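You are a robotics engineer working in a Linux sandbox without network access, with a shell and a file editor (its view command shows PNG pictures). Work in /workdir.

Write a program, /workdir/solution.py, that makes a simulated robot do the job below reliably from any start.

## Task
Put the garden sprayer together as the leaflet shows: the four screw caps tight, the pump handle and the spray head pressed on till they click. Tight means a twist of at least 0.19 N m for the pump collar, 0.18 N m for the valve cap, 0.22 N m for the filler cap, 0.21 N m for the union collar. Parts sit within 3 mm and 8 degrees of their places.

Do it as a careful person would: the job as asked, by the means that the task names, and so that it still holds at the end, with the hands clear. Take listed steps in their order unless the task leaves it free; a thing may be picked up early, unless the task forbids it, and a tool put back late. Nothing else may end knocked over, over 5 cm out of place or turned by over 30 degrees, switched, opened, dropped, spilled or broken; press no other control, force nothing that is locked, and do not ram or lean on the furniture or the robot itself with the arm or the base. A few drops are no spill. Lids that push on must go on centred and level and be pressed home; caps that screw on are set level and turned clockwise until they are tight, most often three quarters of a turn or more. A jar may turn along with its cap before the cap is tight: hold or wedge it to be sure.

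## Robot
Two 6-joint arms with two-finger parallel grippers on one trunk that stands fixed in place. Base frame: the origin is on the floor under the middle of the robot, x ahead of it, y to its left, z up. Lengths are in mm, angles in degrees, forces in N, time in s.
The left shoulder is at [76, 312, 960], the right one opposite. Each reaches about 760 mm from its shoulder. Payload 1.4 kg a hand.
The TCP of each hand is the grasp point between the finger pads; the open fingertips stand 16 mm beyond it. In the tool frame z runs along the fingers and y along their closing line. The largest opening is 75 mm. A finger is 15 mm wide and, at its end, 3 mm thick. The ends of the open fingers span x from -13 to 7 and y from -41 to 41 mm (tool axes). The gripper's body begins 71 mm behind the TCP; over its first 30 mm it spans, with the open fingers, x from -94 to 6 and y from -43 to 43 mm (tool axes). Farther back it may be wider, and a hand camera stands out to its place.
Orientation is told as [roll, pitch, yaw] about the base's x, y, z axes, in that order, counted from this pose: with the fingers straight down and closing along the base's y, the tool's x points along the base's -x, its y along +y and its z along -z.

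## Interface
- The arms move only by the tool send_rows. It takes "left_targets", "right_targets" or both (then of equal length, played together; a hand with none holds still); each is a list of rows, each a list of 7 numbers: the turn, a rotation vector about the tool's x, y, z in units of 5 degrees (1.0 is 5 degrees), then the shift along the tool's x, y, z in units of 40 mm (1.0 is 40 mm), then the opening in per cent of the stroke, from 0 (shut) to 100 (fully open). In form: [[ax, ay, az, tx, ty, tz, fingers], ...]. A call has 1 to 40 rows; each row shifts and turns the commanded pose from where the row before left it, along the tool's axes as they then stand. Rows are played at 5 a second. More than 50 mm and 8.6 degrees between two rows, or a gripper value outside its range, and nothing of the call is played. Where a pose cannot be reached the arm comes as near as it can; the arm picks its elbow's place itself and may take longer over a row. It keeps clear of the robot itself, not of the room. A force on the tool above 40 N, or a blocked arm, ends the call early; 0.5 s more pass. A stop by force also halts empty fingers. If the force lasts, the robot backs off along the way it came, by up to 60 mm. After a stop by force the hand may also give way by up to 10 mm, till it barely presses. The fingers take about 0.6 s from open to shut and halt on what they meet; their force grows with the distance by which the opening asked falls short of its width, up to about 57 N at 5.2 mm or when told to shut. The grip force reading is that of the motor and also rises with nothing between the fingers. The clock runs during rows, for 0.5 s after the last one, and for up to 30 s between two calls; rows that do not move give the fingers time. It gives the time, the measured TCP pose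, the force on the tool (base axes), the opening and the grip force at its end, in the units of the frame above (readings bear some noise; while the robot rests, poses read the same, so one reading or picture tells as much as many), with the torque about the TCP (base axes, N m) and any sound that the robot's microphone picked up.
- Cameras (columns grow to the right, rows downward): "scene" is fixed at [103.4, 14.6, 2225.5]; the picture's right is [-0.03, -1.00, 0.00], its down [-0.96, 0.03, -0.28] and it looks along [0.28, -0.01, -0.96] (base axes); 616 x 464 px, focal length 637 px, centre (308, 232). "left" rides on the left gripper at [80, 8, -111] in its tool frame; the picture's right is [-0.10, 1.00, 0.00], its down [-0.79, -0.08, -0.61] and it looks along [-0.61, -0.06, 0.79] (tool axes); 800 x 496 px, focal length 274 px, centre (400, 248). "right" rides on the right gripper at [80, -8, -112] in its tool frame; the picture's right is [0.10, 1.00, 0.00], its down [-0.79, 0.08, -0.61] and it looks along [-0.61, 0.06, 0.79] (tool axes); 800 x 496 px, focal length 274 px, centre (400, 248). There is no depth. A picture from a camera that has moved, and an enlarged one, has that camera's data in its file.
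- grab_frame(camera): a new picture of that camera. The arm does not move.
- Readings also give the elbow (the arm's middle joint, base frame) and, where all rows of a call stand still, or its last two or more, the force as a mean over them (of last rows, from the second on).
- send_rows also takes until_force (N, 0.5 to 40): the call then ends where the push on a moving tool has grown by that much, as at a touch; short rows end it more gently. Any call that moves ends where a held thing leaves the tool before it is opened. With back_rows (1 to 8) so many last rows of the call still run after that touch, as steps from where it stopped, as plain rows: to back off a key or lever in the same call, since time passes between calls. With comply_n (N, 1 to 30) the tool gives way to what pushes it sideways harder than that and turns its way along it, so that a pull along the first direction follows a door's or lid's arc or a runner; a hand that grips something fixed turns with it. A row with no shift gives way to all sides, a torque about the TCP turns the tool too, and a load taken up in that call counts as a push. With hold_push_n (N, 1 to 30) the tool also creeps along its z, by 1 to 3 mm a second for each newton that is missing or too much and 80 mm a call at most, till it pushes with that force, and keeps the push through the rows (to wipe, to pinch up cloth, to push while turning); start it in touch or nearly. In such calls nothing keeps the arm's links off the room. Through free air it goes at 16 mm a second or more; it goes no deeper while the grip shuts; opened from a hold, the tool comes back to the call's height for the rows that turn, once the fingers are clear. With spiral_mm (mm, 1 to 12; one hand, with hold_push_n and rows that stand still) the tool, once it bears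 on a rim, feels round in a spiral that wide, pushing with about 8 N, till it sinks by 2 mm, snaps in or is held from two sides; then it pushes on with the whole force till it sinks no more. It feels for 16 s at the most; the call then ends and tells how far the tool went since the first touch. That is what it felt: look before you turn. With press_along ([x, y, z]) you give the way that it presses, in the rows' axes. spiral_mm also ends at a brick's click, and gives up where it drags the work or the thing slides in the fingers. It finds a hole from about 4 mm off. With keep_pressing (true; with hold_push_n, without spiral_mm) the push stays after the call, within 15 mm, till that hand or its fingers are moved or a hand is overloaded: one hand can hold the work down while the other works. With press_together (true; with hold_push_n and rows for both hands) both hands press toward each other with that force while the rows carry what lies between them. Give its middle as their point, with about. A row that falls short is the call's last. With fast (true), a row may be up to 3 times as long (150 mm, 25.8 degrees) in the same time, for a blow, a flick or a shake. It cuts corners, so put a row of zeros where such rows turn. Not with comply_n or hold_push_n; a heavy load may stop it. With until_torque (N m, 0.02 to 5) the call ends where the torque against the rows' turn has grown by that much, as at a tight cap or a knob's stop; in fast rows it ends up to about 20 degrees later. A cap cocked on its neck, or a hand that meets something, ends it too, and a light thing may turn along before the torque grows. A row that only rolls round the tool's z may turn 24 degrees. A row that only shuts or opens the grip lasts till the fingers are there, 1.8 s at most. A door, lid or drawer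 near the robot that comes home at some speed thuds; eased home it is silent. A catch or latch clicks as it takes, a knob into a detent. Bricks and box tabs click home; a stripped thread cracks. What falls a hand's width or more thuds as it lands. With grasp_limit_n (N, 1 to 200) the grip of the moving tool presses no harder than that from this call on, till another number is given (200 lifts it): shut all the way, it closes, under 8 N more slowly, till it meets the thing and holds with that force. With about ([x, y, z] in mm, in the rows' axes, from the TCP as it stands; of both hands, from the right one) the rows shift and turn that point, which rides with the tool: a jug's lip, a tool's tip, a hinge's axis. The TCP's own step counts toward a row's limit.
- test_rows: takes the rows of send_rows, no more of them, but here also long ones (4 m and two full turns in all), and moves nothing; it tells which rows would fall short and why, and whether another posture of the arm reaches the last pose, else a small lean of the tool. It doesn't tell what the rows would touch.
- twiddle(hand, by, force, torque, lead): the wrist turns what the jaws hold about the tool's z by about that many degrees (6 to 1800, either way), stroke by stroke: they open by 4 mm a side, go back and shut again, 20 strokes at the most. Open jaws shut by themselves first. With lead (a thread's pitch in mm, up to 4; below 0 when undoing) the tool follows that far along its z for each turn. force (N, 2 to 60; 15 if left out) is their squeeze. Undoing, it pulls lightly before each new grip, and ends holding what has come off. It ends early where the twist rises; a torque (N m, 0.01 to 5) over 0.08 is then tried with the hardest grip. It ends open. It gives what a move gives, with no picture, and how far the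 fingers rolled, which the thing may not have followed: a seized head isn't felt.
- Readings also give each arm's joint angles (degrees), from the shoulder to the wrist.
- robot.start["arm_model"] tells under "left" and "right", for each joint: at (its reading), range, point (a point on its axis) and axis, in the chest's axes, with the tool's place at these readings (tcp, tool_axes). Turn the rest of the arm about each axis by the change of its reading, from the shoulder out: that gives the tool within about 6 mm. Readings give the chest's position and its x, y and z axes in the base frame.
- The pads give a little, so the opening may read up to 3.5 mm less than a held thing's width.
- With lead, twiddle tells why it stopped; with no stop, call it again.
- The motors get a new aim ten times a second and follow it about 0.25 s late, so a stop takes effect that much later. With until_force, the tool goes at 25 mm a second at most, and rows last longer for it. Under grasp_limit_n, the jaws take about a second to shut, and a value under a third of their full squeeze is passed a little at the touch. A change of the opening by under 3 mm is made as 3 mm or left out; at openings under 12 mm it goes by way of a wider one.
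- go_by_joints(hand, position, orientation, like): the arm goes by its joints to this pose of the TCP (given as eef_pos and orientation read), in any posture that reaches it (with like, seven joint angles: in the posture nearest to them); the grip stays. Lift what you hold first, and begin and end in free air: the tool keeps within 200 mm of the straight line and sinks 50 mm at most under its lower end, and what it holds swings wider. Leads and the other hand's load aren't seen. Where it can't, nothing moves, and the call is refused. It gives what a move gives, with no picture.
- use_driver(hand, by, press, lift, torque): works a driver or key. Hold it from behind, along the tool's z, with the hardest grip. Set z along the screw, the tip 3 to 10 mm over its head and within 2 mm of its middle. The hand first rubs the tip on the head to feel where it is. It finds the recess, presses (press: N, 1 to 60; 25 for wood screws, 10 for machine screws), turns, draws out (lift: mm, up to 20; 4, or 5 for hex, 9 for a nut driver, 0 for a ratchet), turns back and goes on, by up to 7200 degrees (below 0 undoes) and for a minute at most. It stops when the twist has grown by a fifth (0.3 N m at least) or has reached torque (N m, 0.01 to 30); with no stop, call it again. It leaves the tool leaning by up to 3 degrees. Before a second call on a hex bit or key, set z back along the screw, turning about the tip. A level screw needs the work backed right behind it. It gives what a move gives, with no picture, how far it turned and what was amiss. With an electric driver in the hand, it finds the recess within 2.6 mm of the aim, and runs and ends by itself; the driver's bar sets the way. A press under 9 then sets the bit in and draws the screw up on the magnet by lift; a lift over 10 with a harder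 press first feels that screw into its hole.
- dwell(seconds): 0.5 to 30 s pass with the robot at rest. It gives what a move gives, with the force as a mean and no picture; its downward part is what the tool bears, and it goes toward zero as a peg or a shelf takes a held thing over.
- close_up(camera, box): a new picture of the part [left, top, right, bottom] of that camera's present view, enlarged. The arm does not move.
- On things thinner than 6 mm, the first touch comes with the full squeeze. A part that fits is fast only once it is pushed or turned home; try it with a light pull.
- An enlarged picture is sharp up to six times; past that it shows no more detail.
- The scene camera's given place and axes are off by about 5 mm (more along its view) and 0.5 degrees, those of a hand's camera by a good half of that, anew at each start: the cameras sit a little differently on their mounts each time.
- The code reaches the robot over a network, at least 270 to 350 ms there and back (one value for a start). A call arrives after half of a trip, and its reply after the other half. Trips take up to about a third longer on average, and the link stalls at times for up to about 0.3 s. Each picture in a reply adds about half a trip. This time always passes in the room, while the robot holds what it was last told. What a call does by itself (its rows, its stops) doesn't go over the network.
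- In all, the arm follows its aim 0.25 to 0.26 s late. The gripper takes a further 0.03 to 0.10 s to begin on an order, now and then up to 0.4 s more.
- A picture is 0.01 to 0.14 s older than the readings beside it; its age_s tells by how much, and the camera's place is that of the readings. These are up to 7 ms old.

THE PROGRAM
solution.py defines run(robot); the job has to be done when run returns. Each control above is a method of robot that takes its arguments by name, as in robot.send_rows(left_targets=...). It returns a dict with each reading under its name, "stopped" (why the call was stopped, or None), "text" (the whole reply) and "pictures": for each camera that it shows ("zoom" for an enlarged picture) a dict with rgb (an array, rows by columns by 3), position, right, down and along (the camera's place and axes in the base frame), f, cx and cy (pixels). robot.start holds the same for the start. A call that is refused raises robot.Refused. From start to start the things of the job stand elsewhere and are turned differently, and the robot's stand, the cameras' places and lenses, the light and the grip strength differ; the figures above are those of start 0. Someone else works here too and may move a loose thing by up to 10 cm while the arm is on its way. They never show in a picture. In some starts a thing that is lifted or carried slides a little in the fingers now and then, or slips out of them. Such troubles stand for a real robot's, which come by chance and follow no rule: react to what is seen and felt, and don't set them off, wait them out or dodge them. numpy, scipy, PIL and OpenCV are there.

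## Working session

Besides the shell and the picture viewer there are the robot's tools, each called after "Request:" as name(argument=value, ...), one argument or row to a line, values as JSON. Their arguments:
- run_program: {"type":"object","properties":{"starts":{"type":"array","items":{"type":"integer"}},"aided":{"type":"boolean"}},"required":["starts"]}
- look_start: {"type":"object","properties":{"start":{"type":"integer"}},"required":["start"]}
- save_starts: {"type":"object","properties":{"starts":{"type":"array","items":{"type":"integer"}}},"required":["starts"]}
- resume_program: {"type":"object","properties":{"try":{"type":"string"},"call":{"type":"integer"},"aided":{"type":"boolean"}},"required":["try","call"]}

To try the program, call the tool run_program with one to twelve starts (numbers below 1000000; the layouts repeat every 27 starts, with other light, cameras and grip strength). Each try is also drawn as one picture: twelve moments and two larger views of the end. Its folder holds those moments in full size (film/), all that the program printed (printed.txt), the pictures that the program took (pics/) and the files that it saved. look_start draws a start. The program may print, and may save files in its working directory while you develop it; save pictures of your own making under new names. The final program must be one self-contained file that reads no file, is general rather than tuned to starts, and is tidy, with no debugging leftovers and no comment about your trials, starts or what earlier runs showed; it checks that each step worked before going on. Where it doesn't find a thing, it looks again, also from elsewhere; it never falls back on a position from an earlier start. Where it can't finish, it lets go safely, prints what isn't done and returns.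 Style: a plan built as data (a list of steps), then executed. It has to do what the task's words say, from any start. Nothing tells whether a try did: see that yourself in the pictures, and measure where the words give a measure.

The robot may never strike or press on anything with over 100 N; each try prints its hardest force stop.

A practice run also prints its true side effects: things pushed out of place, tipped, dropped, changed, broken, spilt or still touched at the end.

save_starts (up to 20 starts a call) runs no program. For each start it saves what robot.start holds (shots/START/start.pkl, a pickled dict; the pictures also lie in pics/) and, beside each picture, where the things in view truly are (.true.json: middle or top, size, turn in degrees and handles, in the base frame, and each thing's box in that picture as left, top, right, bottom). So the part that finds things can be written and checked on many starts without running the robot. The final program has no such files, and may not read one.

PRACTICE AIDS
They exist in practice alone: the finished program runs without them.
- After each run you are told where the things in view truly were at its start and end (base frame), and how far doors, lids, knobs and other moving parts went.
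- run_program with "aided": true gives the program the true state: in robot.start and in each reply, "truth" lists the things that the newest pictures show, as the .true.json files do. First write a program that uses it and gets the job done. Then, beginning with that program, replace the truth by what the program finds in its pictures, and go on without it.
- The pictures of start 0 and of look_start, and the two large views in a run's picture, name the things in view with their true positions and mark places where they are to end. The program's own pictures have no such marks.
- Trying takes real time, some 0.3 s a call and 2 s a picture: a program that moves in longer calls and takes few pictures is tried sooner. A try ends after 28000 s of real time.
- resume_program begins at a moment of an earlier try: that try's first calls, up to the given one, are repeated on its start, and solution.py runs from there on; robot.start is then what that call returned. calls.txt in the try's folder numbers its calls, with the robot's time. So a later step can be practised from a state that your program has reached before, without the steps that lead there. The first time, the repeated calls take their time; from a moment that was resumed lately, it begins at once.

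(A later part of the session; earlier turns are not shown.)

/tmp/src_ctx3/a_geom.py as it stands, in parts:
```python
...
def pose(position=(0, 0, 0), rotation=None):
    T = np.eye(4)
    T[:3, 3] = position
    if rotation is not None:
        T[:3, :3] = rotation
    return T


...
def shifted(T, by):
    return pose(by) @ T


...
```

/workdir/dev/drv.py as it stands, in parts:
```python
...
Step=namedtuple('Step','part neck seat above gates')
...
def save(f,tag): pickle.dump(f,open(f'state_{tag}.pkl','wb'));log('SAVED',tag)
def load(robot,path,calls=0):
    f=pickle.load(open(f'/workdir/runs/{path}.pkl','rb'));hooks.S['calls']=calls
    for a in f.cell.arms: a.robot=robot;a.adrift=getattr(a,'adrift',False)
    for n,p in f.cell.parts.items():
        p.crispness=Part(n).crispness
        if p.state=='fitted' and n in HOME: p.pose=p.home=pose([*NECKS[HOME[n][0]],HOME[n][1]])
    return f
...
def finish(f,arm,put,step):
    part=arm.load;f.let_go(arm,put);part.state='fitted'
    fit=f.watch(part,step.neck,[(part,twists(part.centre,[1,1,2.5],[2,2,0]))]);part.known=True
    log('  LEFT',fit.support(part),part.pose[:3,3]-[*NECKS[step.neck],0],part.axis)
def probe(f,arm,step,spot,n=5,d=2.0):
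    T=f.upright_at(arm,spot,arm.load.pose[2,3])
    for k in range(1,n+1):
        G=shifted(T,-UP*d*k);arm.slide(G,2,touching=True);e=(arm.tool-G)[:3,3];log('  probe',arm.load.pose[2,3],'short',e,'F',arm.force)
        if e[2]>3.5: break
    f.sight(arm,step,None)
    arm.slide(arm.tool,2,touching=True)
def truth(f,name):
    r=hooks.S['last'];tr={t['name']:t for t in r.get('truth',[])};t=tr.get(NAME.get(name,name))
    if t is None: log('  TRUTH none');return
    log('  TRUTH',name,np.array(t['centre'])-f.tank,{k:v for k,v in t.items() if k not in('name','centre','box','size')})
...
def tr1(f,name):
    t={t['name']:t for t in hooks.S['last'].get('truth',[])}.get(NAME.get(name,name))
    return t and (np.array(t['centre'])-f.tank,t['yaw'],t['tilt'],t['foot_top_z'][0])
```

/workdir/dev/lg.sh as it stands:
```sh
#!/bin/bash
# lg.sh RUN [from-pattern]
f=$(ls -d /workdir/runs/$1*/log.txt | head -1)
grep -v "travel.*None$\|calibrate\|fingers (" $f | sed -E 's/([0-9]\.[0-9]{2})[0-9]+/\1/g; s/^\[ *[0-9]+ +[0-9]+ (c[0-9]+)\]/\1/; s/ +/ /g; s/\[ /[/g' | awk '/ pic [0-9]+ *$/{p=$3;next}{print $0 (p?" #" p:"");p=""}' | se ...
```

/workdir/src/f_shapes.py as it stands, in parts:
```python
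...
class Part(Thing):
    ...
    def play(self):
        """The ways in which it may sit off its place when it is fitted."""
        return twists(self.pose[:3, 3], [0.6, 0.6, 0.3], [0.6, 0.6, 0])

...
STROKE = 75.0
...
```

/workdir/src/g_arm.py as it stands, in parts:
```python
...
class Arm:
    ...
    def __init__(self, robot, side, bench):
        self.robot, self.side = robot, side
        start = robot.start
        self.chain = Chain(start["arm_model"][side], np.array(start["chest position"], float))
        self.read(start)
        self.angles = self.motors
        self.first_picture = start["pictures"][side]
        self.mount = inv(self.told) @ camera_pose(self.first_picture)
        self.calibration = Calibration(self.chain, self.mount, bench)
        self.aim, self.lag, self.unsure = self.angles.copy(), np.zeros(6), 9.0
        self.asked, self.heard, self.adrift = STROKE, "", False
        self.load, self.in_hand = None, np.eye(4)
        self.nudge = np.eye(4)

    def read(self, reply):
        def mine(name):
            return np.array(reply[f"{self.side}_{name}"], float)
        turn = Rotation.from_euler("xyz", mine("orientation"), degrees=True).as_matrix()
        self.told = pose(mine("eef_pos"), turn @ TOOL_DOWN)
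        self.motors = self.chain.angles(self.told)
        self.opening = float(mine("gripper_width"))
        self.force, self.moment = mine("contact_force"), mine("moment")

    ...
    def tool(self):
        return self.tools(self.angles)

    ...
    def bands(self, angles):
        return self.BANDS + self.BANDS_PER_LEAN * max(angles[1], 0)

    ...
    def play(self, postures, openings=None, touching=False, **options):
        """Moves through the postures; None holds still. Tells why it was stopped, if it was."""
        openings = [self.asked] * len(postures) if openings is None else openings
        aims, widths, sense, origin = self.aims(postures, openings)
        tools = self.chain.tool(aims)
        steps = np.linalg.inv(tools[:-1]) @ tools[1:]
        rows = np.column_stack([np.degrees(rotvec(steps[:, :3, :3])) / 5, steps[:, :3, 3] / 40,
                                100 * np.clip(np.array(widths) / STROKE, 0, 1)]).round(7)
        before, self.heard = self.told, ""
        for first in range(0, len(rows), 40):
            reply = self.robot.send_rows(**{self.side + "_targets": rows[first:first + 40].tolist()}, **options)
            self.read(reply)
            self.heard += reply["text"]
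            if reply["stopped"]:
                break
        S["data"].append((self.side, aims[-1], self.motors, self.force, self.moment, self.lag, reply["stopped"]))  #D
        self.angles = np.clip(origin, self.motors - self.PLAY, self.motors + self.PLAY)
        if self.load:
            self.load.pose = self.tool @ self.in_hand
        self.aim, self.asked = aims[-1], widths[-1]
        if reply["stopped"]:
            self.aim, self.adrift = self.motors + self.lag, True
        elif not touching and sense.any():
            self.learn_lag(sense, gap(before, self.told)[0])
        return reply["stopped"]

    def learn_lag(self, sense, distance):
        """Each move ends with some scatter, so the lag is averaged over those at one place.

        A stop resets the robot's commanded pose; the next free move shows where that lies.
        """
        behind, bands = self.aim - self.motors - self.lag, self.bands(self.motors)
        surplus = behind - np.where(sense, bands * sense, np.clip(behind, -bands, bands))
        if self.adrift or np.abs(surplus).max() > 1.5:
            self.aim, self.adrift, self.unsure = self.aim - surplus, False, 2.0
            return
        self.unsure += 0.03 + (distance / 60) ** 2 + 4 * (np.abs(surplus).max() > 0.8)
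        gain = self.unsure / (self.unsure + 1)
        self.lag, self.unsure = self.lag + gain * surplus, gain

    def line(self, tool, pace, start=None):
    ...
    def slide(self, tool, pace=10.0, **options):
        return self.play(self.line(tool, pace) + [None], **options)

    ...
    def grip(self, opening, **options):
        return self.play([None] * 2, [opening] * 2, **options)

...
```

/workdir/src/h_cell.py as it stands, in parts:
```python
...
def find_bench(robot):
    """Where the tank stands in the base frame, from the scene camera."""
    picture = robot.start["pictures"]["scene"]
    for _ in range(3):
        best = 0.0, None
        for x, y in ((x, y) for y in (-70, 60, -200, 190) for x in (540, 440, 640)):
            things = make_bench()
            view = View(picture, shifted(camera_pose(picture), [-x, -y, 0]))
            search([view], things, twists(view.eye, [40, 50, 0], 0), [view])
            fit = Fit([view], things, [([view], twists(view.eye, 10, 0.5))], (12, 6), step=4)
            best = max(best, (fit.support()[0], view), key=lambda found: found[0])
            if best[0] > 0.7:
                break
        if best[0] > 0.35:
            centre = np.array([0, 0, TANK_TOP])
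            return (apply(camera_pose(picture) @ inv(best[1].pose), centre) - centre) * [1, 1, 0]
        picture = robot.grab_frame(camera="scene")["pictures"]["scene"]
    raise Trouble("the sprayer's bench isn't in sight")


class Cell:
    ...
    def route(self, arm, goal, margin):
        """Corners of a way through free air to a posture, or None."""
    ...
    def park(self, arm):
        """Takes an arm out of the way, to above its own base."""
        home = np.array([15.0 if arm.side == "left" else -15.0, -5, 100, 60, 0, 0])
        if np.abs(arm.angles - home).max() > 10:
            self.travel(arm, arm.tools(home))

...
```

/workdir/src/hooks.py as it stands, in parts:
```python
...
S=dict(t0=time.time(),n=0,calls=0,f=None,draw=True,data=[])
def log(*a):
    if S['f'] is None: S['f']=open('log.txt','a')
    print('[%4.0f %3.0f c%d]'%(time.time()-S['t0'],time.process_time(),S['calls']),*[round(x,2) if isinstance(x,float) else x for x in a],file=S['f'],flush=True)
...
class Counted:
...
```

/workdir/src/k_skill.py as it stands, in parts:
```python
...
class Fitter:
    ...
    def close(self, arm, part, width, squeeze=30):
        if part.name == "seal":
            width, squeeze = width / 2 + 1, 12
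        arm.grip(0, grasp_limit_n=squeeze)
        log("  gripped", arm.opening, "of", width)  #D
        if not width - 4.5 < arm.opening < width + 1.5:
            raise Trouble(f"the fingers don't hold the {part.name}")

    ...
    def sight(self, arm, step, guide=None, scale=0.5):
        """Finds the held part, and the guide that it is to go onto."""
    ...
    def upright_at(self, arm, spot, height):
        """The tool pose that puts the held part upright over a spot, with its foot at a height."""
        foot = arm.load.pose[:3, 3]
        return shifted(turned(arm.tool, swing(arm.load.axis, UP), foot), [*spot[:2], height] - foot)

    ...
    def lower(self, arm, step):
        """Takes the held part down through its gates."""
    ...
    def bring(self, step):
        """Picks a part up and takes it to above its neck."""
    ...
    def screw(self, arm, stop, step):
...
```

View /tmp/a.jpg

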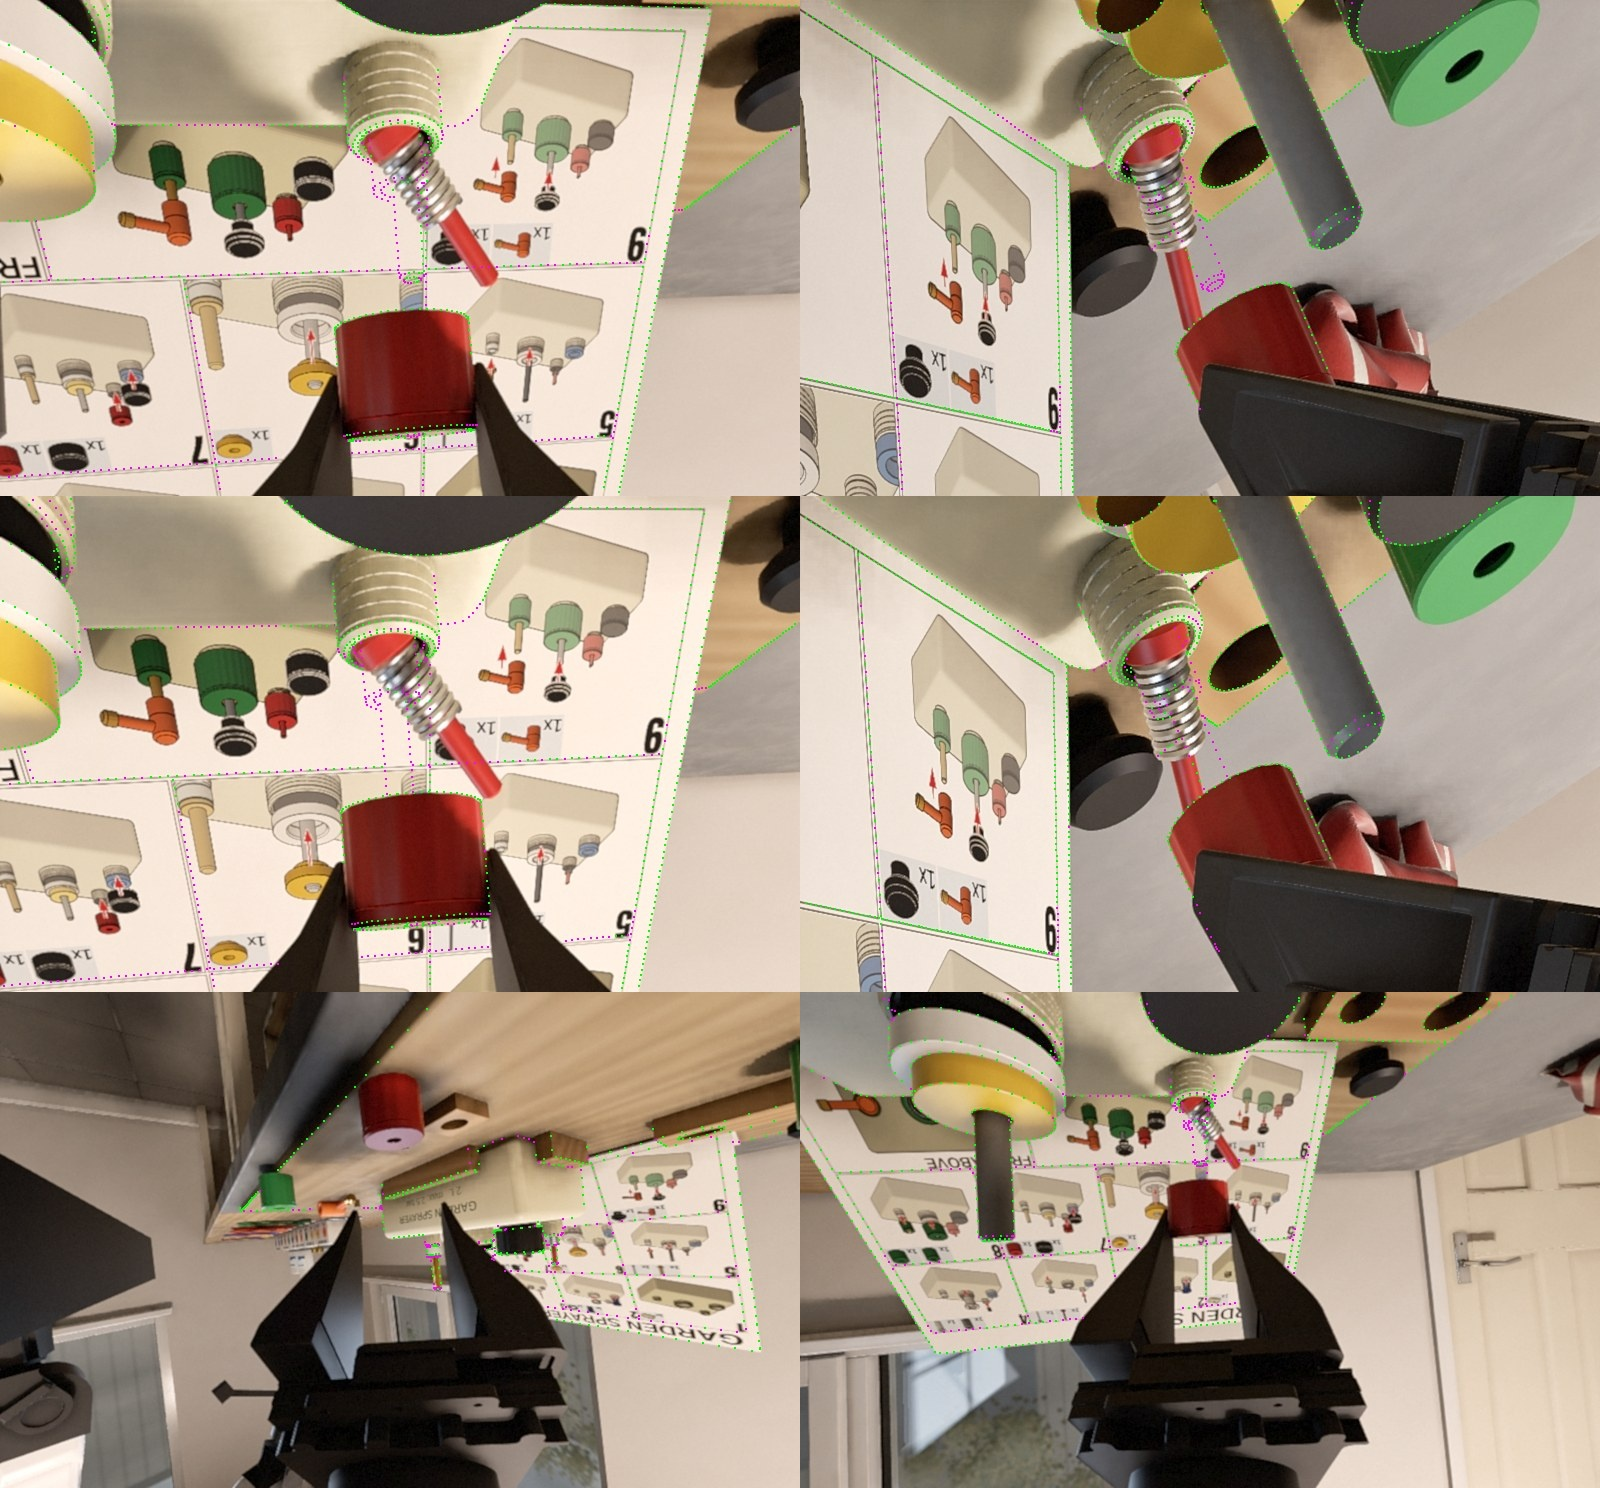

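```bash
cd /workdir; cat > solution.py <<'E'
import sys; sys.path.insert(0,'/workdir/dev')
from drv import *
def run(robot):
    robot=hooks.Counted(robot)
    f=load(robot,'011_start1/state_cal',22);c=f.cell
    r=robot.test_rows(left_targets=[[0,0,0,0,0,0,100]]);log({k:v for k,v in r.items() if not k.startswith(('left_','right_'))})
    r=robot.test_rows(left_targets=[[0,0,0,-20,0,0,100]]);log(r['text'])
    qs=[[10,23,100,20,-25,-40],[-20,30,70,45,20,30],[-30,40,55,45,-30,60],[20,0,110,30,30,0],[0,-5,100,60,0,0]]
    def tour(a):
        sg=1 if a.side=='left' else -1
        for q in qs:
            q=np.array(q,float)*[sg,1,1,1,sg,sg];a.lag=np.zeros(6);a.play([q-2,q-1,q,None],touching=True);log(a.side,a.aim-a.motors-a.bands(q))
        c.park(a)
    for a in c.arms: c.park(a)
    for a in c.arms:
        tour(a);a.lag=np.zeros(6)
        T=a.chain.tool(a.motors);e=Rotation.from_matrix(T[:3,:3]@TOOL_DOWN).as_euler('xyz',degrees=True);t0=hooks.S['last']['time_s']
        r=robot.go_by_joints(hand=a.side,position=T[:3,3].tolist(),orientation=e.tolist(),like=hooks.S['last'][a.side+'_joint angles']);q=a.motors;a.read(r);a.aim=q;log('sync',q-a.motors,r['time_s']-t0)
        tour(a)
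E
```

```text
(no output)
```

Request:
resume_program(
  try="011_start1",
  call=22,
)

```text
start 1: the program ran to its end; ended at 147 s after 28 calls; force stops 0; side effects: none; picture: runs/020_start1/film.png
truly, at the start (base frame, mm): neck seal middle [385.0, 146.0, 768.0], turned -55.0 degrees; pump barrel middle [391.0, 236.0, 808.0], turned -132.0 degrees; piston rod middle [560.0, 112.0, 832.0], turned -90.0 degrees; guide bush middle [302.0, 177.0, 770.0], turned -165.0 degrees; valve pin middle [396.0, 27.0, 786.0], turned 38.0 degrees; valve spring middle [505.0, 235.0, 772.0], turned 137.0 degrees; filler sieve middle [505.0, -301.0, 783.0], turned -11.0 degrees; dip tube middle [560.0, -273.0, 811.0], turned -90.0 degrees; brass riser middle [642.0, -378.0, 793.0], turned -169.0 degrees; pump collar middle [475.0, 182.0, 783.0], turned -90.0 degrees; pump handle middle [628.0, 178.0, 777.0], turned -149.0 degrees; valve cap middle [301.0, 27.0, 775.0], turned -166.0 degrees; filler cap middle [291.0, -227.0, 774.0], turned 26.0 degrees; union collar middle [287.0, -156.0, 778.0], turned -159.0 degrees; spray head middle [404.0, -268.0, 773.0], turned 92.0 degrees; green tube middle [382.0, -684.0, 754.0]
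truly, at the end (base frame, mm): neck seal middle [385.0, 146.0, 768.0], turned -55.0 degrees; pump barrel middle [391.0, 236.0, 808.0], turned -132.0 degrees; piston rod middle [560.0, 112.0, 832.0], turned -90.0 degrees; guide bush middle [302.0, 177.0, 770.0], turned -165.0 degrees; valve pin middle [396.0, 27.0, 786.0], turned 38.0 degrees; valve spring middle [505.0, 235.0, 772.0], turned 137.0 degrees; filler sieve middle [505.0, -301.0, 783.0], turned -11.0 degrees; dip tube middle [560.0, -273.0, 811.0], turned -90.0 degrees; brass riser middle [642.0, -378.0, 793.0], turned -169.0 degrees; pump collar middle [475.0, 182.0, 783.0], turned -90.0 degrees; pump handle middle [628.0, 178.0, 777.0], turned -149.0 degrees; valve cap middle [301.0, 27.0, 775.0], turned -166.0 degrees; filler cap middle [291.0, -227.0, 774.0], turned 26.0 degrees; union collar middle [287.0, -156.0, 778.0], turned -159.0 degrees; spray head middle [404.0, -268.0, 773.0], turned 92.0 degrees; red tea towel middle [621.0, 524.0, 782.0], its own corners [[574.0, 654.0, 751.0], [603.0, 495.0, 751.0], [669.0, 471.0, 757.0], [638.0, 590.0, 815.0]], 14% lying open
```

```bash
cd /workdir; dev/lg.sh 020 . 500
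```

```text
c23 TEXT every row is in reach
c23 {'stopped': None, 'text': 'every row is in reach', 'every row is in reach': '', 'pictures': {}}
c24 TEXT left hand would fall short: row 1 (row 1: joint 4 at its end (1 is at the shoulder); short by 605.0 mm and 0.0 degrees; no clear posture reaches the last pose from here)
c24 left hand would fall short: row 1 (row 1: joint 4 at its end (1 is at the shoulder); short by 605.0 mm and 0.0 degrees; no clear posture reaches the last pose from here)
c25 left [-0.18 0.34 -0.13 -0.47 0.16 -0.25]
c26 left [0.1 -0.02 0.09 -0.74 0.11 0.31]
c27 left [0.05 0.06 -0.03 -0.23 0.06 -0.01]
c28 left [-0.05 0.45 -0.44 0.01 0.42 -0.02]
c29 left [-0.12 0.26 0. -0.37 0.13 -0.08]
c31 sync [-0.01 -0.01 -0.01 0.02 0.11 -0.01] 1.1
c32 left [0.03 0.06 0.11 -0.65 -0.03 0.07]
c33 left [0.02 0.04 -0.14 0.05 0.21 0.17]
c34 left [0. 0.25 -0.53 0.3 -0.01 0.24]
c35 left [-0.06 0.07 0.03 -0.32 0.36 0.06]
c36 left [-0.11 0.1 0.1 -0.31 -0.03 -0.16]
c38 right [0.02 0.22 -0.06 -0.73 0.19 0.27]
c39 right [-0.1 -0.07 0.12 -0.5 0.01 -0.21]
c40 right [-0.04 -0.28 0.03 0.1 0.11 -0.12]
c41 right [0.06 -0.12 0.6 -0.56 -0.12 -0.1 ]
c42 right [0.35 -0.09 0.2 -0.12 -0.36 0.34]
c44 sync [-0.01 0.03 -0. -0.02 -0.14 0.08] 1.1
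c45 right [-0.16 0.16 -0.34 -0.31 0.44 -0.33]
c46 right [-0.04 0.05 -0.15 -0.1 -0.08 -0.12]
c47 right [0.08 -0.11 0.13 -0.37 -0. -0.01]
c48 right [-0.12 -0.13 0.52 -0.75 0.19 -0.26]
c49 right [0.04 0.1 0.14 -0.25 0.02 0.15]
```

```bash
cd /workdir; cat > dev/ed.py <<'E'
def sub(f,a,b,n=1):
    f='/workdir/'+f;s=open(f).read(); assert a in s,(f,a); open(f,'w').write(s.replace(a,b,n))
def cut(f,a,b,new):
    f='/workdir/'+f;s=open(f).read();i=s.index(a);j=s.index(b,i) if b else len(s);open(f,'w').write(s[:i]+new+s[j:])
E
cd dev; python - <<'E'
from ed import *
g='src/g_arm.py'
sub(g,"self.aim, self.adrift, self.unsure = self.aim - surplus, False, 2.0","self.aim, self.adrift = self.aim - surplus, True")
sub(g,"self.lag, self.unsure = self.lag + gain * surplus, gain\n",'''self.lag, self.unsure = np.clip(self.lag + gain * surplus, -1.2, 1.2), gain

    def resync(self):
        """Sets the robot's commanded pose anew, to where the arm is."""
        turn = Rotation.from_matrix(self.told[:3, :3] @ TOOL_DOWN).as_euler("xyz", degrees=True)
        aim = self.motors
        try:
            self.read(self.robot.go_by_joints(hand=self.side, position=self.told[:3, 3].tolist(),
                                              orientation=turn.tolist(), like=self.joint_readings))
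        except self.robot.Refused as refusal:
            log("resync refused", refusal)  #D
            return
        self.aim, self.lag, self.unsure, self.adrift = aim, np.zeros(6), 9.0, False
''')
sub(g,'''        self.force, self.moment =''','''        self.joint_readings = mine("joint angles").tolist()
        self.force, self.moment =''')
sub(g,'self.asked, self.heard, self.adrift = STROKE, "", False','self.asked, self.heard, self.adrift = STROKE, "", True')
sub(g,'''            if reply["stopped"]:
                break
''','''            halted = reply["stopped"] or ("out of reach" in reply["text"] and "out of reach")
            if halted:
                break
''')
sub(g,'''        if reply["stopped"]:
            self.aim,''','''        if halted:
            self.aim,''')
sub(g,'        return reply["stopped"]','        return halted')
sub('src/h_cell.py','''        for _ in range(3):
            corners = self.route(''','''        for _ in range(3):
            if arm.adrift:
                arm.resync()
            corners = self.route(''')
sub('src/k_skill.py','''            arm.grip(0, grasp_limit_n=squeeze)
            pressed''','''            self.close(arm, part, 2 * part.radius, squeeze)
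            pressed''')
E
cd ..; cat > solution.py <<'E'
import sys; sys.path.insert(0,'/workdir/dev')
from drv import *
def run(robot):
    robot=hooks.Counted(robot)
    f=load(robot,'017_start1/state_s6',607);c=f.cell;arm,put=f.keep;hooks.S['tr']=lambda n:tr1(f,n)
    arm.slide(shifted(arm.tool,put.back),7);c.parts['filler cap'].state='fitted';c.parts['filler cap'].known=True;c.parts['filler cap'].pose=pose([-30,76,842.4])
    arm.resync()
    for step in (Step('valve cap','valve',854,888.2,[(866.2,'pin')]),Step('union collar','union',853,920.7,[(892.3,'riser'),(868.4,'riser')]),Step('pump collar','pump',854,924.3,[(885.3,'rod'),(873.2,'barrel')])):
        part=c.parts[step.part];arm,put=f.bring(step);spot=f.lower(arm,step)
        arm.slide(f.upright_at(arm,spot,857),4,touching=True)
        probe(f,arm,step,spot,9,1.5);truth(f,step.part);f.keep=arm,put;save(f,'set'+step.neck)
        f.screw(arm,put,step);put.back=put.last.back
        finish(f,arm,put,step);truth(f,step.part);save(f,step.neck)
        pickle.dump(hooks.S['data'],open('data.pkl','wb'))
    step=Step('handle','pump',915,924.3,[(924.3,'rod')]);part=c.parts[step.part]
    arm,put=f.bring(step);spot=f.lower(arm,step);f.keep=arm,put;save(f,'sethandle');arm.grip(0,grasp_limit_n=200)
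    T=f.upright_at(arm,spot,918)
    for k in range(1,16):
        G=shifted(T,-UP*2.5*k);st=arm.slide(G,2,touching=True);log('press',part.pose[:3,3],part.axis,'short',(arm.tool-G)[:3,3],arm.force,tr1(f,'handle'),[k for k in hooks.S['last'] if not k.startswith(('left','right','chest'))])
        if st or arm.force[2]>33 or 'click' in arm.heard: break
    f.sight(arm,step,None);arm.slide(arm.tool,2,touching=True);finish(f,arm,put,step);truth(f,step.part);save(f,'handle')
    pickle.dump(hooks.S['data'],open('data.pkl','wb'))
E
```

```text
(no output)
```

Request:
resume_program(
  try="017_start1",
  call=607,
  aided=true,
)

```text
start 1: the program crashed; ended at 1947 s after 338 calls; force stops 0; side effects: gs knob is still touched; picture: runs/021_start1/film.png
truly, at the start (base frame, mm): neck seal middle [385.0, 146.0, 768.0], turned -55.0 degrees; pump barrel middle [391.0, 236.0, 808.0], turned -132.0 degrees; piston rod middle [560.0, 112.0, 832.0], turned -90.0 degrees; guide bush middle [302.0, 177.0, 770.0], turned -165.0 degrees; valve pin middle [396.0, 27.0, 786.0], turned 38.0 degrees; valve spring middle [505.0, 235.0, 772.0], turned 137.0 degrees; filler sieve middle [505.0, -301.0, 783.0], turned -11.0 degrees; dip tube middle [560.0, -273.0, 811.0], turned -90.0 degrees; brass riser middle [642.0, -378.0, 793.0], turned -169.0 degrees; pump collar middle [475.0, 182.0, 783.0], turned -90.0 degrees; pump handle middle [628.0, 178.0, 777.0], turned -149.0 degrees; valve cap middle [301.0, 27.0, 775.0], turned -166.0 degrees; filler cap middle [291.0, -227.0, 774.0], turned 26.0 degrees; union collar middle [287.0, -156.0, 778.0], turned -159.0 degrees; spray head middle [404.0, -268.0, 773.0], turned 92.0 degrees; green tube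 middle [382.0, -684.0, 754.0]
truly, at the end (base frame, mm): piston rod middle [502.0, -84.0, 854.0], turned -112.0 degrees; guide bush middle [502.0, -84.0, 874.0], turned 166.0 degrees; valve pin middle [542.0, -8.0, 864.0], turned 15.0 degrees; brass riser middle [501.0, -159.0, 889.0], turned -139.0 degrees; pump collar middle [501.0, -83.0, 865.0], turned -70.0 degrees; pump handle middle [505.0, -87.0, 923.0], turned -178.0 degrees; valve cap middle [543.0, -7.0, 857.0], turned -130.0 degrees; filler cap middle [471.0, -7.0, 854.0], turned 92.0 degrees; union collar middle [501.0, -159.0, 860.0], turned -144.0 degrees; spray head middle [404.0, -268.0, 773.0], turned 92.0 degrees; sprayer tank middle [501.0, -83.0, 809.0], turned -90.0 degrees; garden sprayer board middle [545.0, -83.0, 773.0], turned -90.0 degrees; leaflet middle [702.0, -83.0, 895.0], turned -90.0 degrees
Traceback (most recent call last):
  File "solution.py", line 21, in run
    f.sight(arm,step,None);arm.slide(arm.tool,2,touching=True);finish(f,arm,put,step);truth(f,step.part);save(f,'handle')
    ~~~~~~~^^^^^^^^^^^^^^^
  File "/workdir/src/k_skill.py", line 95, in sight
    raise Trouble(f"the {part.name} isn't seen in the hand")
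g_arm.Trouble: the handle isn't seen in the hand
```

```bash
cd /workdir; dev/lg.sh 021 . 170| grep -v "approach\|look\|at grasp\|SAVED\|gripped\|orient" | sed 's/array(//; s/, / /g; s/the commanded pose is.*//' | sed '/union collar right/,/LEFT/{/stroke\| cap (/d}'
```

```text
c609 valve cap left (50 18.0 8 16.0) 0.52 1.33 [-48.14 21.32 137.15 -27.81 0.12 -0.98] [-41.17 47.39 56.28 40.18 38.22 -40.77] 90.0
c610 travel right 1 12 [2.7 0.67] False
c611 travel left 1 10 [1.19 0.32] False
c619 travel left 3 32 [1.34 0.09] False
c621 travel right 1 14 [3.01 0.46] False #4
c624 sight (0.95 120) (0.96 61) off [-1.16 0.06 901.26] guide [-0.6 0.21] lean [0.77 -2.62] F [3.7 -3.4 0.9] hand [15.52 -0.33 19.32] #6
c629 sight (0.87 141) (0.97 45) off [-0.29 -0.85 889.6 ] guide [-0.66 0.28] lean [0.29 -0.08] F [-0.1 -0.5 1. ] hand [15.56 -0.29 19.26] #7
c632 sight (0.84 128) (0.98 50) off [0.03 -0.12 891.45] guide [-0.56 0.34] lean [-0.41 1.46] F [-0.7 0.5 -0.3] hand [15.4 -0.3 18.93] #8
c636 sight (0.95 124) (0.98 50) off [-0.82 0.48 891.42] guide [-0.61 0.31] lean [0.52 -1.16] F [0.7 -0.9 1.3] hand [15.53 -0.32 19.34] #9
c640 sight (0.81 130) None off [0.42 0.59 859.68] guide None lean [-0.09 -0.77] F [0.9 0. 0.9] hand [15.67 -0.29 19.09] #10
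c642 probe 854.48 short [-0.38 0.25 -0.67] F [1.8 -2. 0.3]
c643 probe 853.46 short [0.61 -0.11 -0.23] F [-1.2 0.9 1.7]
c644 probe 852.73 short [0.81 -0.2 0.55] F [-1.2 2.1 0.6]
c645 probe 851.46 short [0.68 0.32 0.77] F [-0.5 0.5 4.3]
c646 probe 851.02 short [0.81 0.44 1.82] F [-0.9 -0.3 5.5]
c647 probe 851.11 short [0.84 0.48 3.41] F [-3.6 1.8 5. ]
c648 probe 850.91 short [1.86 1.58 4.65] F [-1.7 0.1 8.7]
c650 sight (0.93 86) None off [0.74 -0.16 854.57] guide None lean [-1.34 6.11] F [-1.7 0.1 8.7] hand [15.11 -0.13 19.03] #11
c651 TRUTH valve cap [41. 76. 867.] {'yaw': -106.0 'tilt': 6 'foot_top_z': [852.0 882.0]}
c653 stroke 0 88.98 0.09 [-4.1 0.1 -1.7] ([42. 77. 865.]) 166.0 0 852.0)
c656 cap (0.93 116) [0.3 0.66 852.58] [-0. -0. 1.] #12
c658 stroke 1 88.63 0.09 [-2.8 0.2 1.4] ([42. 77. 864.]) 77.0 0 851.0)
c661 stroke 2 88.52 0.03 [-4. 2.2 0.6] ([42. 77. 864.]) -12.0 0 851.0)
c664 stroke 3 88.58 0.07 [-4.4 0.4 0.3] ([43. 77. 863.]) -100.0 0 850.0)
c667 cap (0.94 107) [0.62 -0.51 850.39] [-0. -0. 1.] #13
c669 stroke 4 88.63 0.05 [-2.6 0.2 -0.6] ([42. 77. 862.]) 171.0 0 849.0)
c672 stroke 5 88.65 0.08 [-5.2 1. 0.2] ([43. 77. 862.]) 82.0 0 848.0)
c675 stroke 6 88.91 0.11 [-4.2 2.6 1.3] ([43. 77. 861.]) -7.0 0 848.0)
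c678 cap (0.89 89) [0.62 -0.57 848.12] [-0. -0. 1.] #14
c680 stroke 7 89.27 0.11 [-3.7 1. -0.3] ([43. 77. 860.]) -96.0 0 847.0)
c683 stroke 8 88.09 0.06 [-3.6 -0.4 0.3] ([42. 77. 860.]) 177.0 0 846.0)
c686 stroke 9 89.08 0.05 [-3.1 1.4 -0.1] ([42. 77. 859.]) 87.0 0 846.0)
c689 cap (0.83 78) [-0. -0.53 846.3 ] [0.04 0. 1. ] #15
c691 stroke 10 88.79 0.13 [-3.4 2.4 1.2] ([43. 77. 858.]) -2.0 0 845.0)
c694 stroke 11 88.5 0.11 [-3.3 0.3 -0.1] ([42. 77. 857.]) -91.0 0 844.0)
c697 TEXT stopped in row 7 (left hand): the torque grew by the amount asked; 
c697 stroke 12 31.36 -0.41 [-2.4 2.6 0.4] ([41. 76. 857.]) -124.0 0 844.0)
c698 more 0.6 [-0.2 -5.4 0.1] ([42. 77. 857.]) -125.0 0 844.0)
c699 more 0.63 [0.7 -3.5 1.6] ([42. 77. 857.]) -130.0 0 844.0)
c700 more 0.75 [-5.2 -0.6 2.2] ([43. 77. 857.]) -130.0 0 844.0)
c701 more 0.68 [-5.7 -0.1 0.8] ([43. 77. 857.]) -131.0 0 844.0)
c705 LEFT (0.90 163) [0.32 -1.19 844.39] [0. -0. 1.] #16
c705 TRUTH valve cap [42. 77. 857.] {'yaw': -131.0 'tilt': 0 'foot_top_z': [844.0 870.0]}
c705 union collar right (28 15.4 8 24.0) 0.58 1.12 [29.06 8.66 135.68 11.03 7.52 -17.44] [13.56 37.14 65.82 62.1 21.1 -51.62] 100.0
c707 travel left 1 19 [1.79 0.52] False
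c709 travel right 1 15 [0.33 0.05] False
c718 travel right 2 21 [2.36 0.49] False
c720 travel left 1 21 [1.27 0.54] False #20
c723 sight (0.90 112) (0.90 130) off [-0.35 -3.7 934.16] guide [-0.18 1.35] lean [-0.44 -0.13] F [-3.7 0. -0.9] hand [7.41 0.39 20.11] #22
c728 sight (0.94 109) (0.95 124) off [0.61 0.75 923.79] guide [-0.33 1.38] lean [0.16 0.35] F [3.1 1.1 0.9] hand [7.38 0.27 20.12] #23
c732 sight (0.93 113) (0.91 120) off [-0.76 1. 922.07] guide [-0.53 1.41] lean [0.2 -0.08] F [4.6 0. 0.3] hand [7.4 0.23 20.13] #24
c737 sight (0.95 142) None off [-0.75 1.65 886.68] guide None lean [-0.22 -0. ] F [0.3 0.3 1.6] hand [7.19 0.11 20.2 ] #25
c741 sight (0.95 128) None off [-0.48 1.06 862.86] guide None lean [-0.1 -0.13] F [0.5 0.6 1.1] hand [7.26 0.14 20.11] #26
c743 probe 853.07 short [0.25 -0.27 -0.98] F [4.1 -0.4 0.6]
c744 probe 852.88 short [0.09 -0.37 0.33] F [-1.9 -0.9 2. ]
c745 probe 852.5 short [0.03 -0.39 1.44] F [-1.6 -1.6 4.7]
c746 probe 852.33 short [0.12 -0.28 2.77] F [0. -1.9 8.8]
c747 probe 851.92 short [0.04 -0.21 3.87] F [-1.9 -1.8 9.3]
c749 sight (0.93 144) None off [0.25 -0.02 853.11] guide None lean [-0.47 0.31] F [-1.9 -1.8 9.3] hand [7.26 0.14 20.18] #27
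c750 TRUTH union collar [0. -75. 869.] {'yaw': -128.0 'tilt': 0 'foot_top_z': [852.0 885.0]}
c793 TEXT stopped in row 3 (right hand): the torque grew by the amount asked; 
c794 more 0.46 [3. -0.3 3.6] ([-1. -76. 860.]) -138.0 0 843.0)
c795 more 0.42 [3.7 -0.3 1.2] ([-1. -76. 860.]) -139.0 0 843.0)
c796 more 0.64 [3.9 -0.9 1.4] ([-1. -76. 860.]) -142.0 0 843.0)
c797 more 0.85 [4.2 -0.3 1.6] ([-1. -76. 860.]) -145.0 0 843.0)
c801 LEFT (0.92 198) [-0.42 0.03 843.88] [-0.01 -0. 1. ] #32
c801 TRUTH union collar [-1. -75. 860.] {'yaw': -145.0 'tilt': 0 'foot_top_z': [843.0 876.0]}
c801 pump collar left (50 17.8 8 33.0) 0.52 1.4 [-14.33 30.01 118.29 -16.77 -3.49 1.76] [-48.51 49.86 52.04 40.77 35.76 -37.85] 80.0
c803 travel right 1 13 [0.45 0.27] False
c804 travel left 1 17 [2.45 0.28] False
c812 travel left 3 34 [2.79 0.19] False
c814 travel right 1 13 [1.05 0.22] False #36
c817 sight (0.89 164) (0.96 61) off [-2.36 -2.29 934.04] guide [-0.42 1.39] lean [-0.09 0.11] F [2.9 -4.6 0.2] hand [14.22 -0.27 19.15] #38
c823 sight (0.92 178) (0.91 46) off [-0.45 1.63 924.48] guide [-0.23 1.54] lean [-0.13 0. ] F [3.4 -4.6 0.3] hand [14.22 -0.4 19.12] #39
c828 sight (0.86 233) None off [0.56 2.09 878.96] guide None lean [-0.17 -0.38] F [0.3 -2.2 0.1] hand [14.33 -0.24 19.26] #40
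c831 sight (0.91 233) None off [0.8 0.09 868.16] guide None lean [0.03 0. ] F [1.3 0.7 0.6] hand [14.46 -0.34 19.23] #41
c833 probe 855.39 short [-0.17 0.44 -0.84] F [1. -0.2 0.5]
c834 probe 855.11 short [-0.3 0.59 0.39] F [0.2 0.9 0.5]
c835 probe 852.94 short [0.56 0.08 -0.29] F [-2.7 3.2 -0.6]
c836 probe 852.86 short [0.68 0.17 1.11] F [3. -4.5 1. ]
c837 probe 851.39 short [0.61 0.62 1.14] F [-0.1 -1.9 5.5]
c838 probe 851.89 short [0.98 0.68 3.12] F [-1.7 0.8 6.1]
c839 probe 850.84 short [1.75 0.89 3.53] F [-2. -0.3 8.6]
c841 sight (0.86 232) None off [1.26 0.23 852.95] guide None lean [-0.26 -0.61] F [-2. -0.3 8.6] hand [14.96 -0.09 18.58] #42
c842 TRUTH pump collar [0. 1. 874.] {'yaw': -70.0 'tilt': 0 'foot_top_z': [852.0 896.0]}
c844 stroke 0 79.2 0.1 [-3.4 0.5 -0.1] ([1. 1. 873.]) -149.0 0 852.0)
c847 cap (0.94 251) [1.25 0.26 852.37] [0.01 -0. 1. ] #43
c849 stroke 1 78.55 0.12 [-2.5 0.9 0.2] ([1. 1. 873.]) 133.0 0 851.0)
c852 stroke 2 78.47 0.11 [-2.6 -0.7 -0.2] ([0. 1. 872.]) 56.0 0 851.0)
c855 stroke 3 78.77 0.11 [-2.9 0.3 0.1] ([0. 1. 871.]) -23.0 0 850.0)
c858 cap (0.93 247) [1.12 0.25 850.47] [0.01 -0. 1. ] #44
c860 stroke 4 78.7 0.16 [-3.8 3.9 -0.4] ([1. 1. 871.]) -102.0 0 849.0)
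c863 stroke 5 78.47 0.11 [-4.5 1.4 1. ] ([1. 1. 870.]) -179.0 0 849.0)
c866 stroke 6 78.68 0.11 [-3.3 1.5 0.3] ([1. 1. 869.]) 103.0 0 848.0)
c869 cap (0.94 252) [1.11 0.17 848.63] [0.01 -0. 1. ] #45
c871 stroke 7 78.72 0.08 [-3.4 0.5 -0.3] ([1. 1. 869.]) 25.0 0 847.0)
c874 stroke 8 78.5 0.06 [-1.8 1. -0.1] ([1. 1. 868.]) -53.0 0 847.0)
c877 stroke 9 78.58 0.12 [-1.8 1.6 -0.1] ([1. 1. 867.]) -131.0 0 846.0)
c880 cap (0.93 238) [1.02 0.12 846.62] [0.01 -0. 1. ] #46
c882 stroke 10 78.6 0.09 [-3.8 2.5 0.4] ([1. 1. 867.]) 150.0 0 845.0)
c885 stroke 11 79.55 0.11 [-5.2 4.1 1.6] ([1. 1. 866.]) 71.0 0 845.0)
c888 stroke 12 78.72 0.11 [-3.7 1.7 0.5] ([1. 1. 866.]) -7.0 0 844.0)
c891 cap (0.93 236) [0.86 -0.07 844.76] [0.01 -0. 1. ] #47
c893 TEXT stopped in row 11 (left hand): the torque grew by the amount asked; 
c893 stroke 13 53.94 -0.25 [0.8 0.1 3.2] ([1. 1. 865.]) -61.0 0 844.0)
c894 more 0.43 [-5.2 0.4 1.4] ([1. 1. 865.]) -65.0 0 844.0)
c895 more 0.67 [-6. -0.4 1.5] ([1. 1. 865.]) -70.0 0 844.0)
c896 more 0.64 [-4.1 -1.7 0.2] ([0. 1. 865.]) -70.0 0 844.0)
c897 more 0.55 [-3.8 -3.2 -0.5] ([0. 2. 867.]) -70.0 1 845.0)
c901 LEFT (0.91 290) [0.24 -0.18 843.98] [-0. -0. 1.] #48
c901 TRUTH pump collar [0. 1. 865.] {'yaw': -70.0 'tilt': 0 'foot_top_z': [843.0 886.0]}
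c901 handle left (50 22.1 8 7.0) 0.52 0.68 [-13.12 50.89 75.74 4.11 3.52 -4.47] [-41.33 36.15 63.47 30.88 2.21 -3.24] 0
c902 travel right 1 13 [0.75 0.24] False
c904 travel left 3 20 [0.63 0.22] False
c911 travel left 3 33 [1. 0.28] False
c913 travel right 1 9 [1.5 0.22] False #52
c916 sight (0.84 138) (0.97 69) off [-2.36 1.01 935.06] guide [-0.65 0.98] lean [-0.09 0.04] F [0. 0.3 0.8] hand [17.73 -0.24 21.35] #54
c920 sight (0.83 136) (0.94 59) off [0.19 0.75 928.06] guide [-0.58 0.71] lean [0.25 0.18] F [-0.4 0.4 1.2] hand [17.61 -0.26 21.49] #55
c923 sight (0.89 149) None off [-0.15 1.13 918.87] guide None lean [-0.08 -0.08] F [0.8 -0.2 0.5] hand [17.55 -0.25 21.69] #56
c925 press [-0.48 0.49 914.51] [-0. 0. 1.] short [0.06 -0.21 -1. ] [0.7 0.1 1.1] ([-1. 2. 929.]) -178.0 0 914.0) ['stopped' 'text' 'time_s' 'truth' 'pictur
c926 press [-0.74 0.7 912.62] [-0. 0. 1.] short [-0.2 0.01 -0.39] [0.4 0.7 -0.7] ([-1. 2. 927.]) -178.0 0 912.0) ['stopped' 'text' 'time_s' 'truth' 'pictur
c927 press [-0.64 0.65 909.81] [-0. -0. 1.] short [-0.06 -0.08 -0.69] [-2.5 1.5 0.3] ([-1. 2. 924.]) -178.0 0 909.0) ['stopped' 'text' 'time_s' 'truth' 'pi
c928 press [0.97 -0.73 909.77] [-0.01 0.01 1. ] short [1.36 -1.31 1.73] [-0.6 1.1 1.6] ([1. 1. 925.]) -178.0 0 909.0) ['stopped' 'text' 'time_s' 'truth' 'p
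c929 press [2.8 -2.3 909.01] [-0.02 0.01 1. ] short [2.89 -2.62 3.38] [-4.7 3.1 3.6] ([2. -1. 925.]) -178.0 1 909.0) ['stopped' 'text' 'time_s' 'truth' 'pi
c930 press [2.68 -2.2 908.26] [-0.02 0.01 1. ] short [2.78 -2.52 5.14] [-4.3 4.1 5. ] ([3. -1. 925.]) -178.0 1 909.0) ['stopped' 'text' 'time_s' 'truth' 'p
c931 press [3.06 -2.53 908.18] [-0.02 0.02 1. ] short [3.09 -2.79 7.53] [-2.4 1.3 9.4] ([3. -1. 925.]) -178.0 1 909.0) ['stopped' 'text' 'time_s' 'truth' '
c932 press [3.17 -2.62 906.49] [-0.02 0.02 1. ] short [3.13 -2.82 8.32] [-3.5 2.3 10.8] ([3. -1. 924.]) -178.0 2 909.0) ['stopped' 'text' 'time_s' 'truth' 
c933 press [4.08 -3.4 906.72] [-0.03 0.02 1. ] short [3.93 -3.5 11.02] [-7.1 6.3 9.5] ([3. -2. 924.]) -178.0 1 908.0) ['stopped' 'text' 'time_s' 'truth' 'p
c934 press [4.11 -3.42 904.51] [-0.03 0.03 1. ] short [3.82 -3.4 11.28] [-5. 4.7 14.5] ([4. -2. 923.]) -178.0 2 907.0) ['stopped' 'text' 'time_s' 'truth' '
c935 press [4.28 -3.57 904.71] [-0.03 0.03 1. ] short [3.97 -3.53 13.96] [-7.4 5.1 15.6] ([4. -2. 923.]) -178.0 1 908.0) ['stopped' 'text' 'time_s' 'truth',
c936 TEXT heard: snap
c936 press [4.93 -4.12 903.95] [-0.04 0.03 1. ] short [4.53 -4.01 15.67] [-7.6 6.2 16.3] ([4. -3. 923.]) -178.0 1 907.0) ['stopped' 'text' 'time_s' 'heard',
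c937 press [5.47 -4.91 903.58] [-0.04 0.03 1. ] short [5. -4.73 17.78] [-9.5 8.4 19. ] ([4. -3. 923.]) -178.0 2 907.0) ['stopped' 'text' 'time_s' 'truth' '
c938 press [6.31 -5.46 902.74] [-0.04 0.04 1. ] short [5.68 -5.15 19.39] [-13.3 10. 19.5] ([5. -4. 923.]) -178.0 3 906.0) ['stopped' 'text' 'time_s' 'truth'
c939 press [6.9 -5.83 902.98] [-0.05 0.04 1. ] short [6.2 -5.47 22.11] [-13.7 12.9 21.4] ([5. -4. 923.]) -178.0 4 906.0) ['stopped' 'text' 'time_s' 'truth',
c941 sight (0.56 157) None off [3.81 -3.8 904.28] guide None lean [1.84 2.27] F [-13.7 12.9 21.4] hand [18.04 -0.21 19.01] #57
c943 sight (0.54 159) None off [3.6 -3.65 904.37] guide None lean [1.96 2.42] F [-13.7 12.9 21.4] hand [18.15 -0.22 18.78] #58
c945 sight (0.42 131) None off [3.37 -3.2 908.72] guide None lean [-2.95 -2.77] F [-13.7 12.9 21.4] hand [14.84 -0.15 15.41] #59
```

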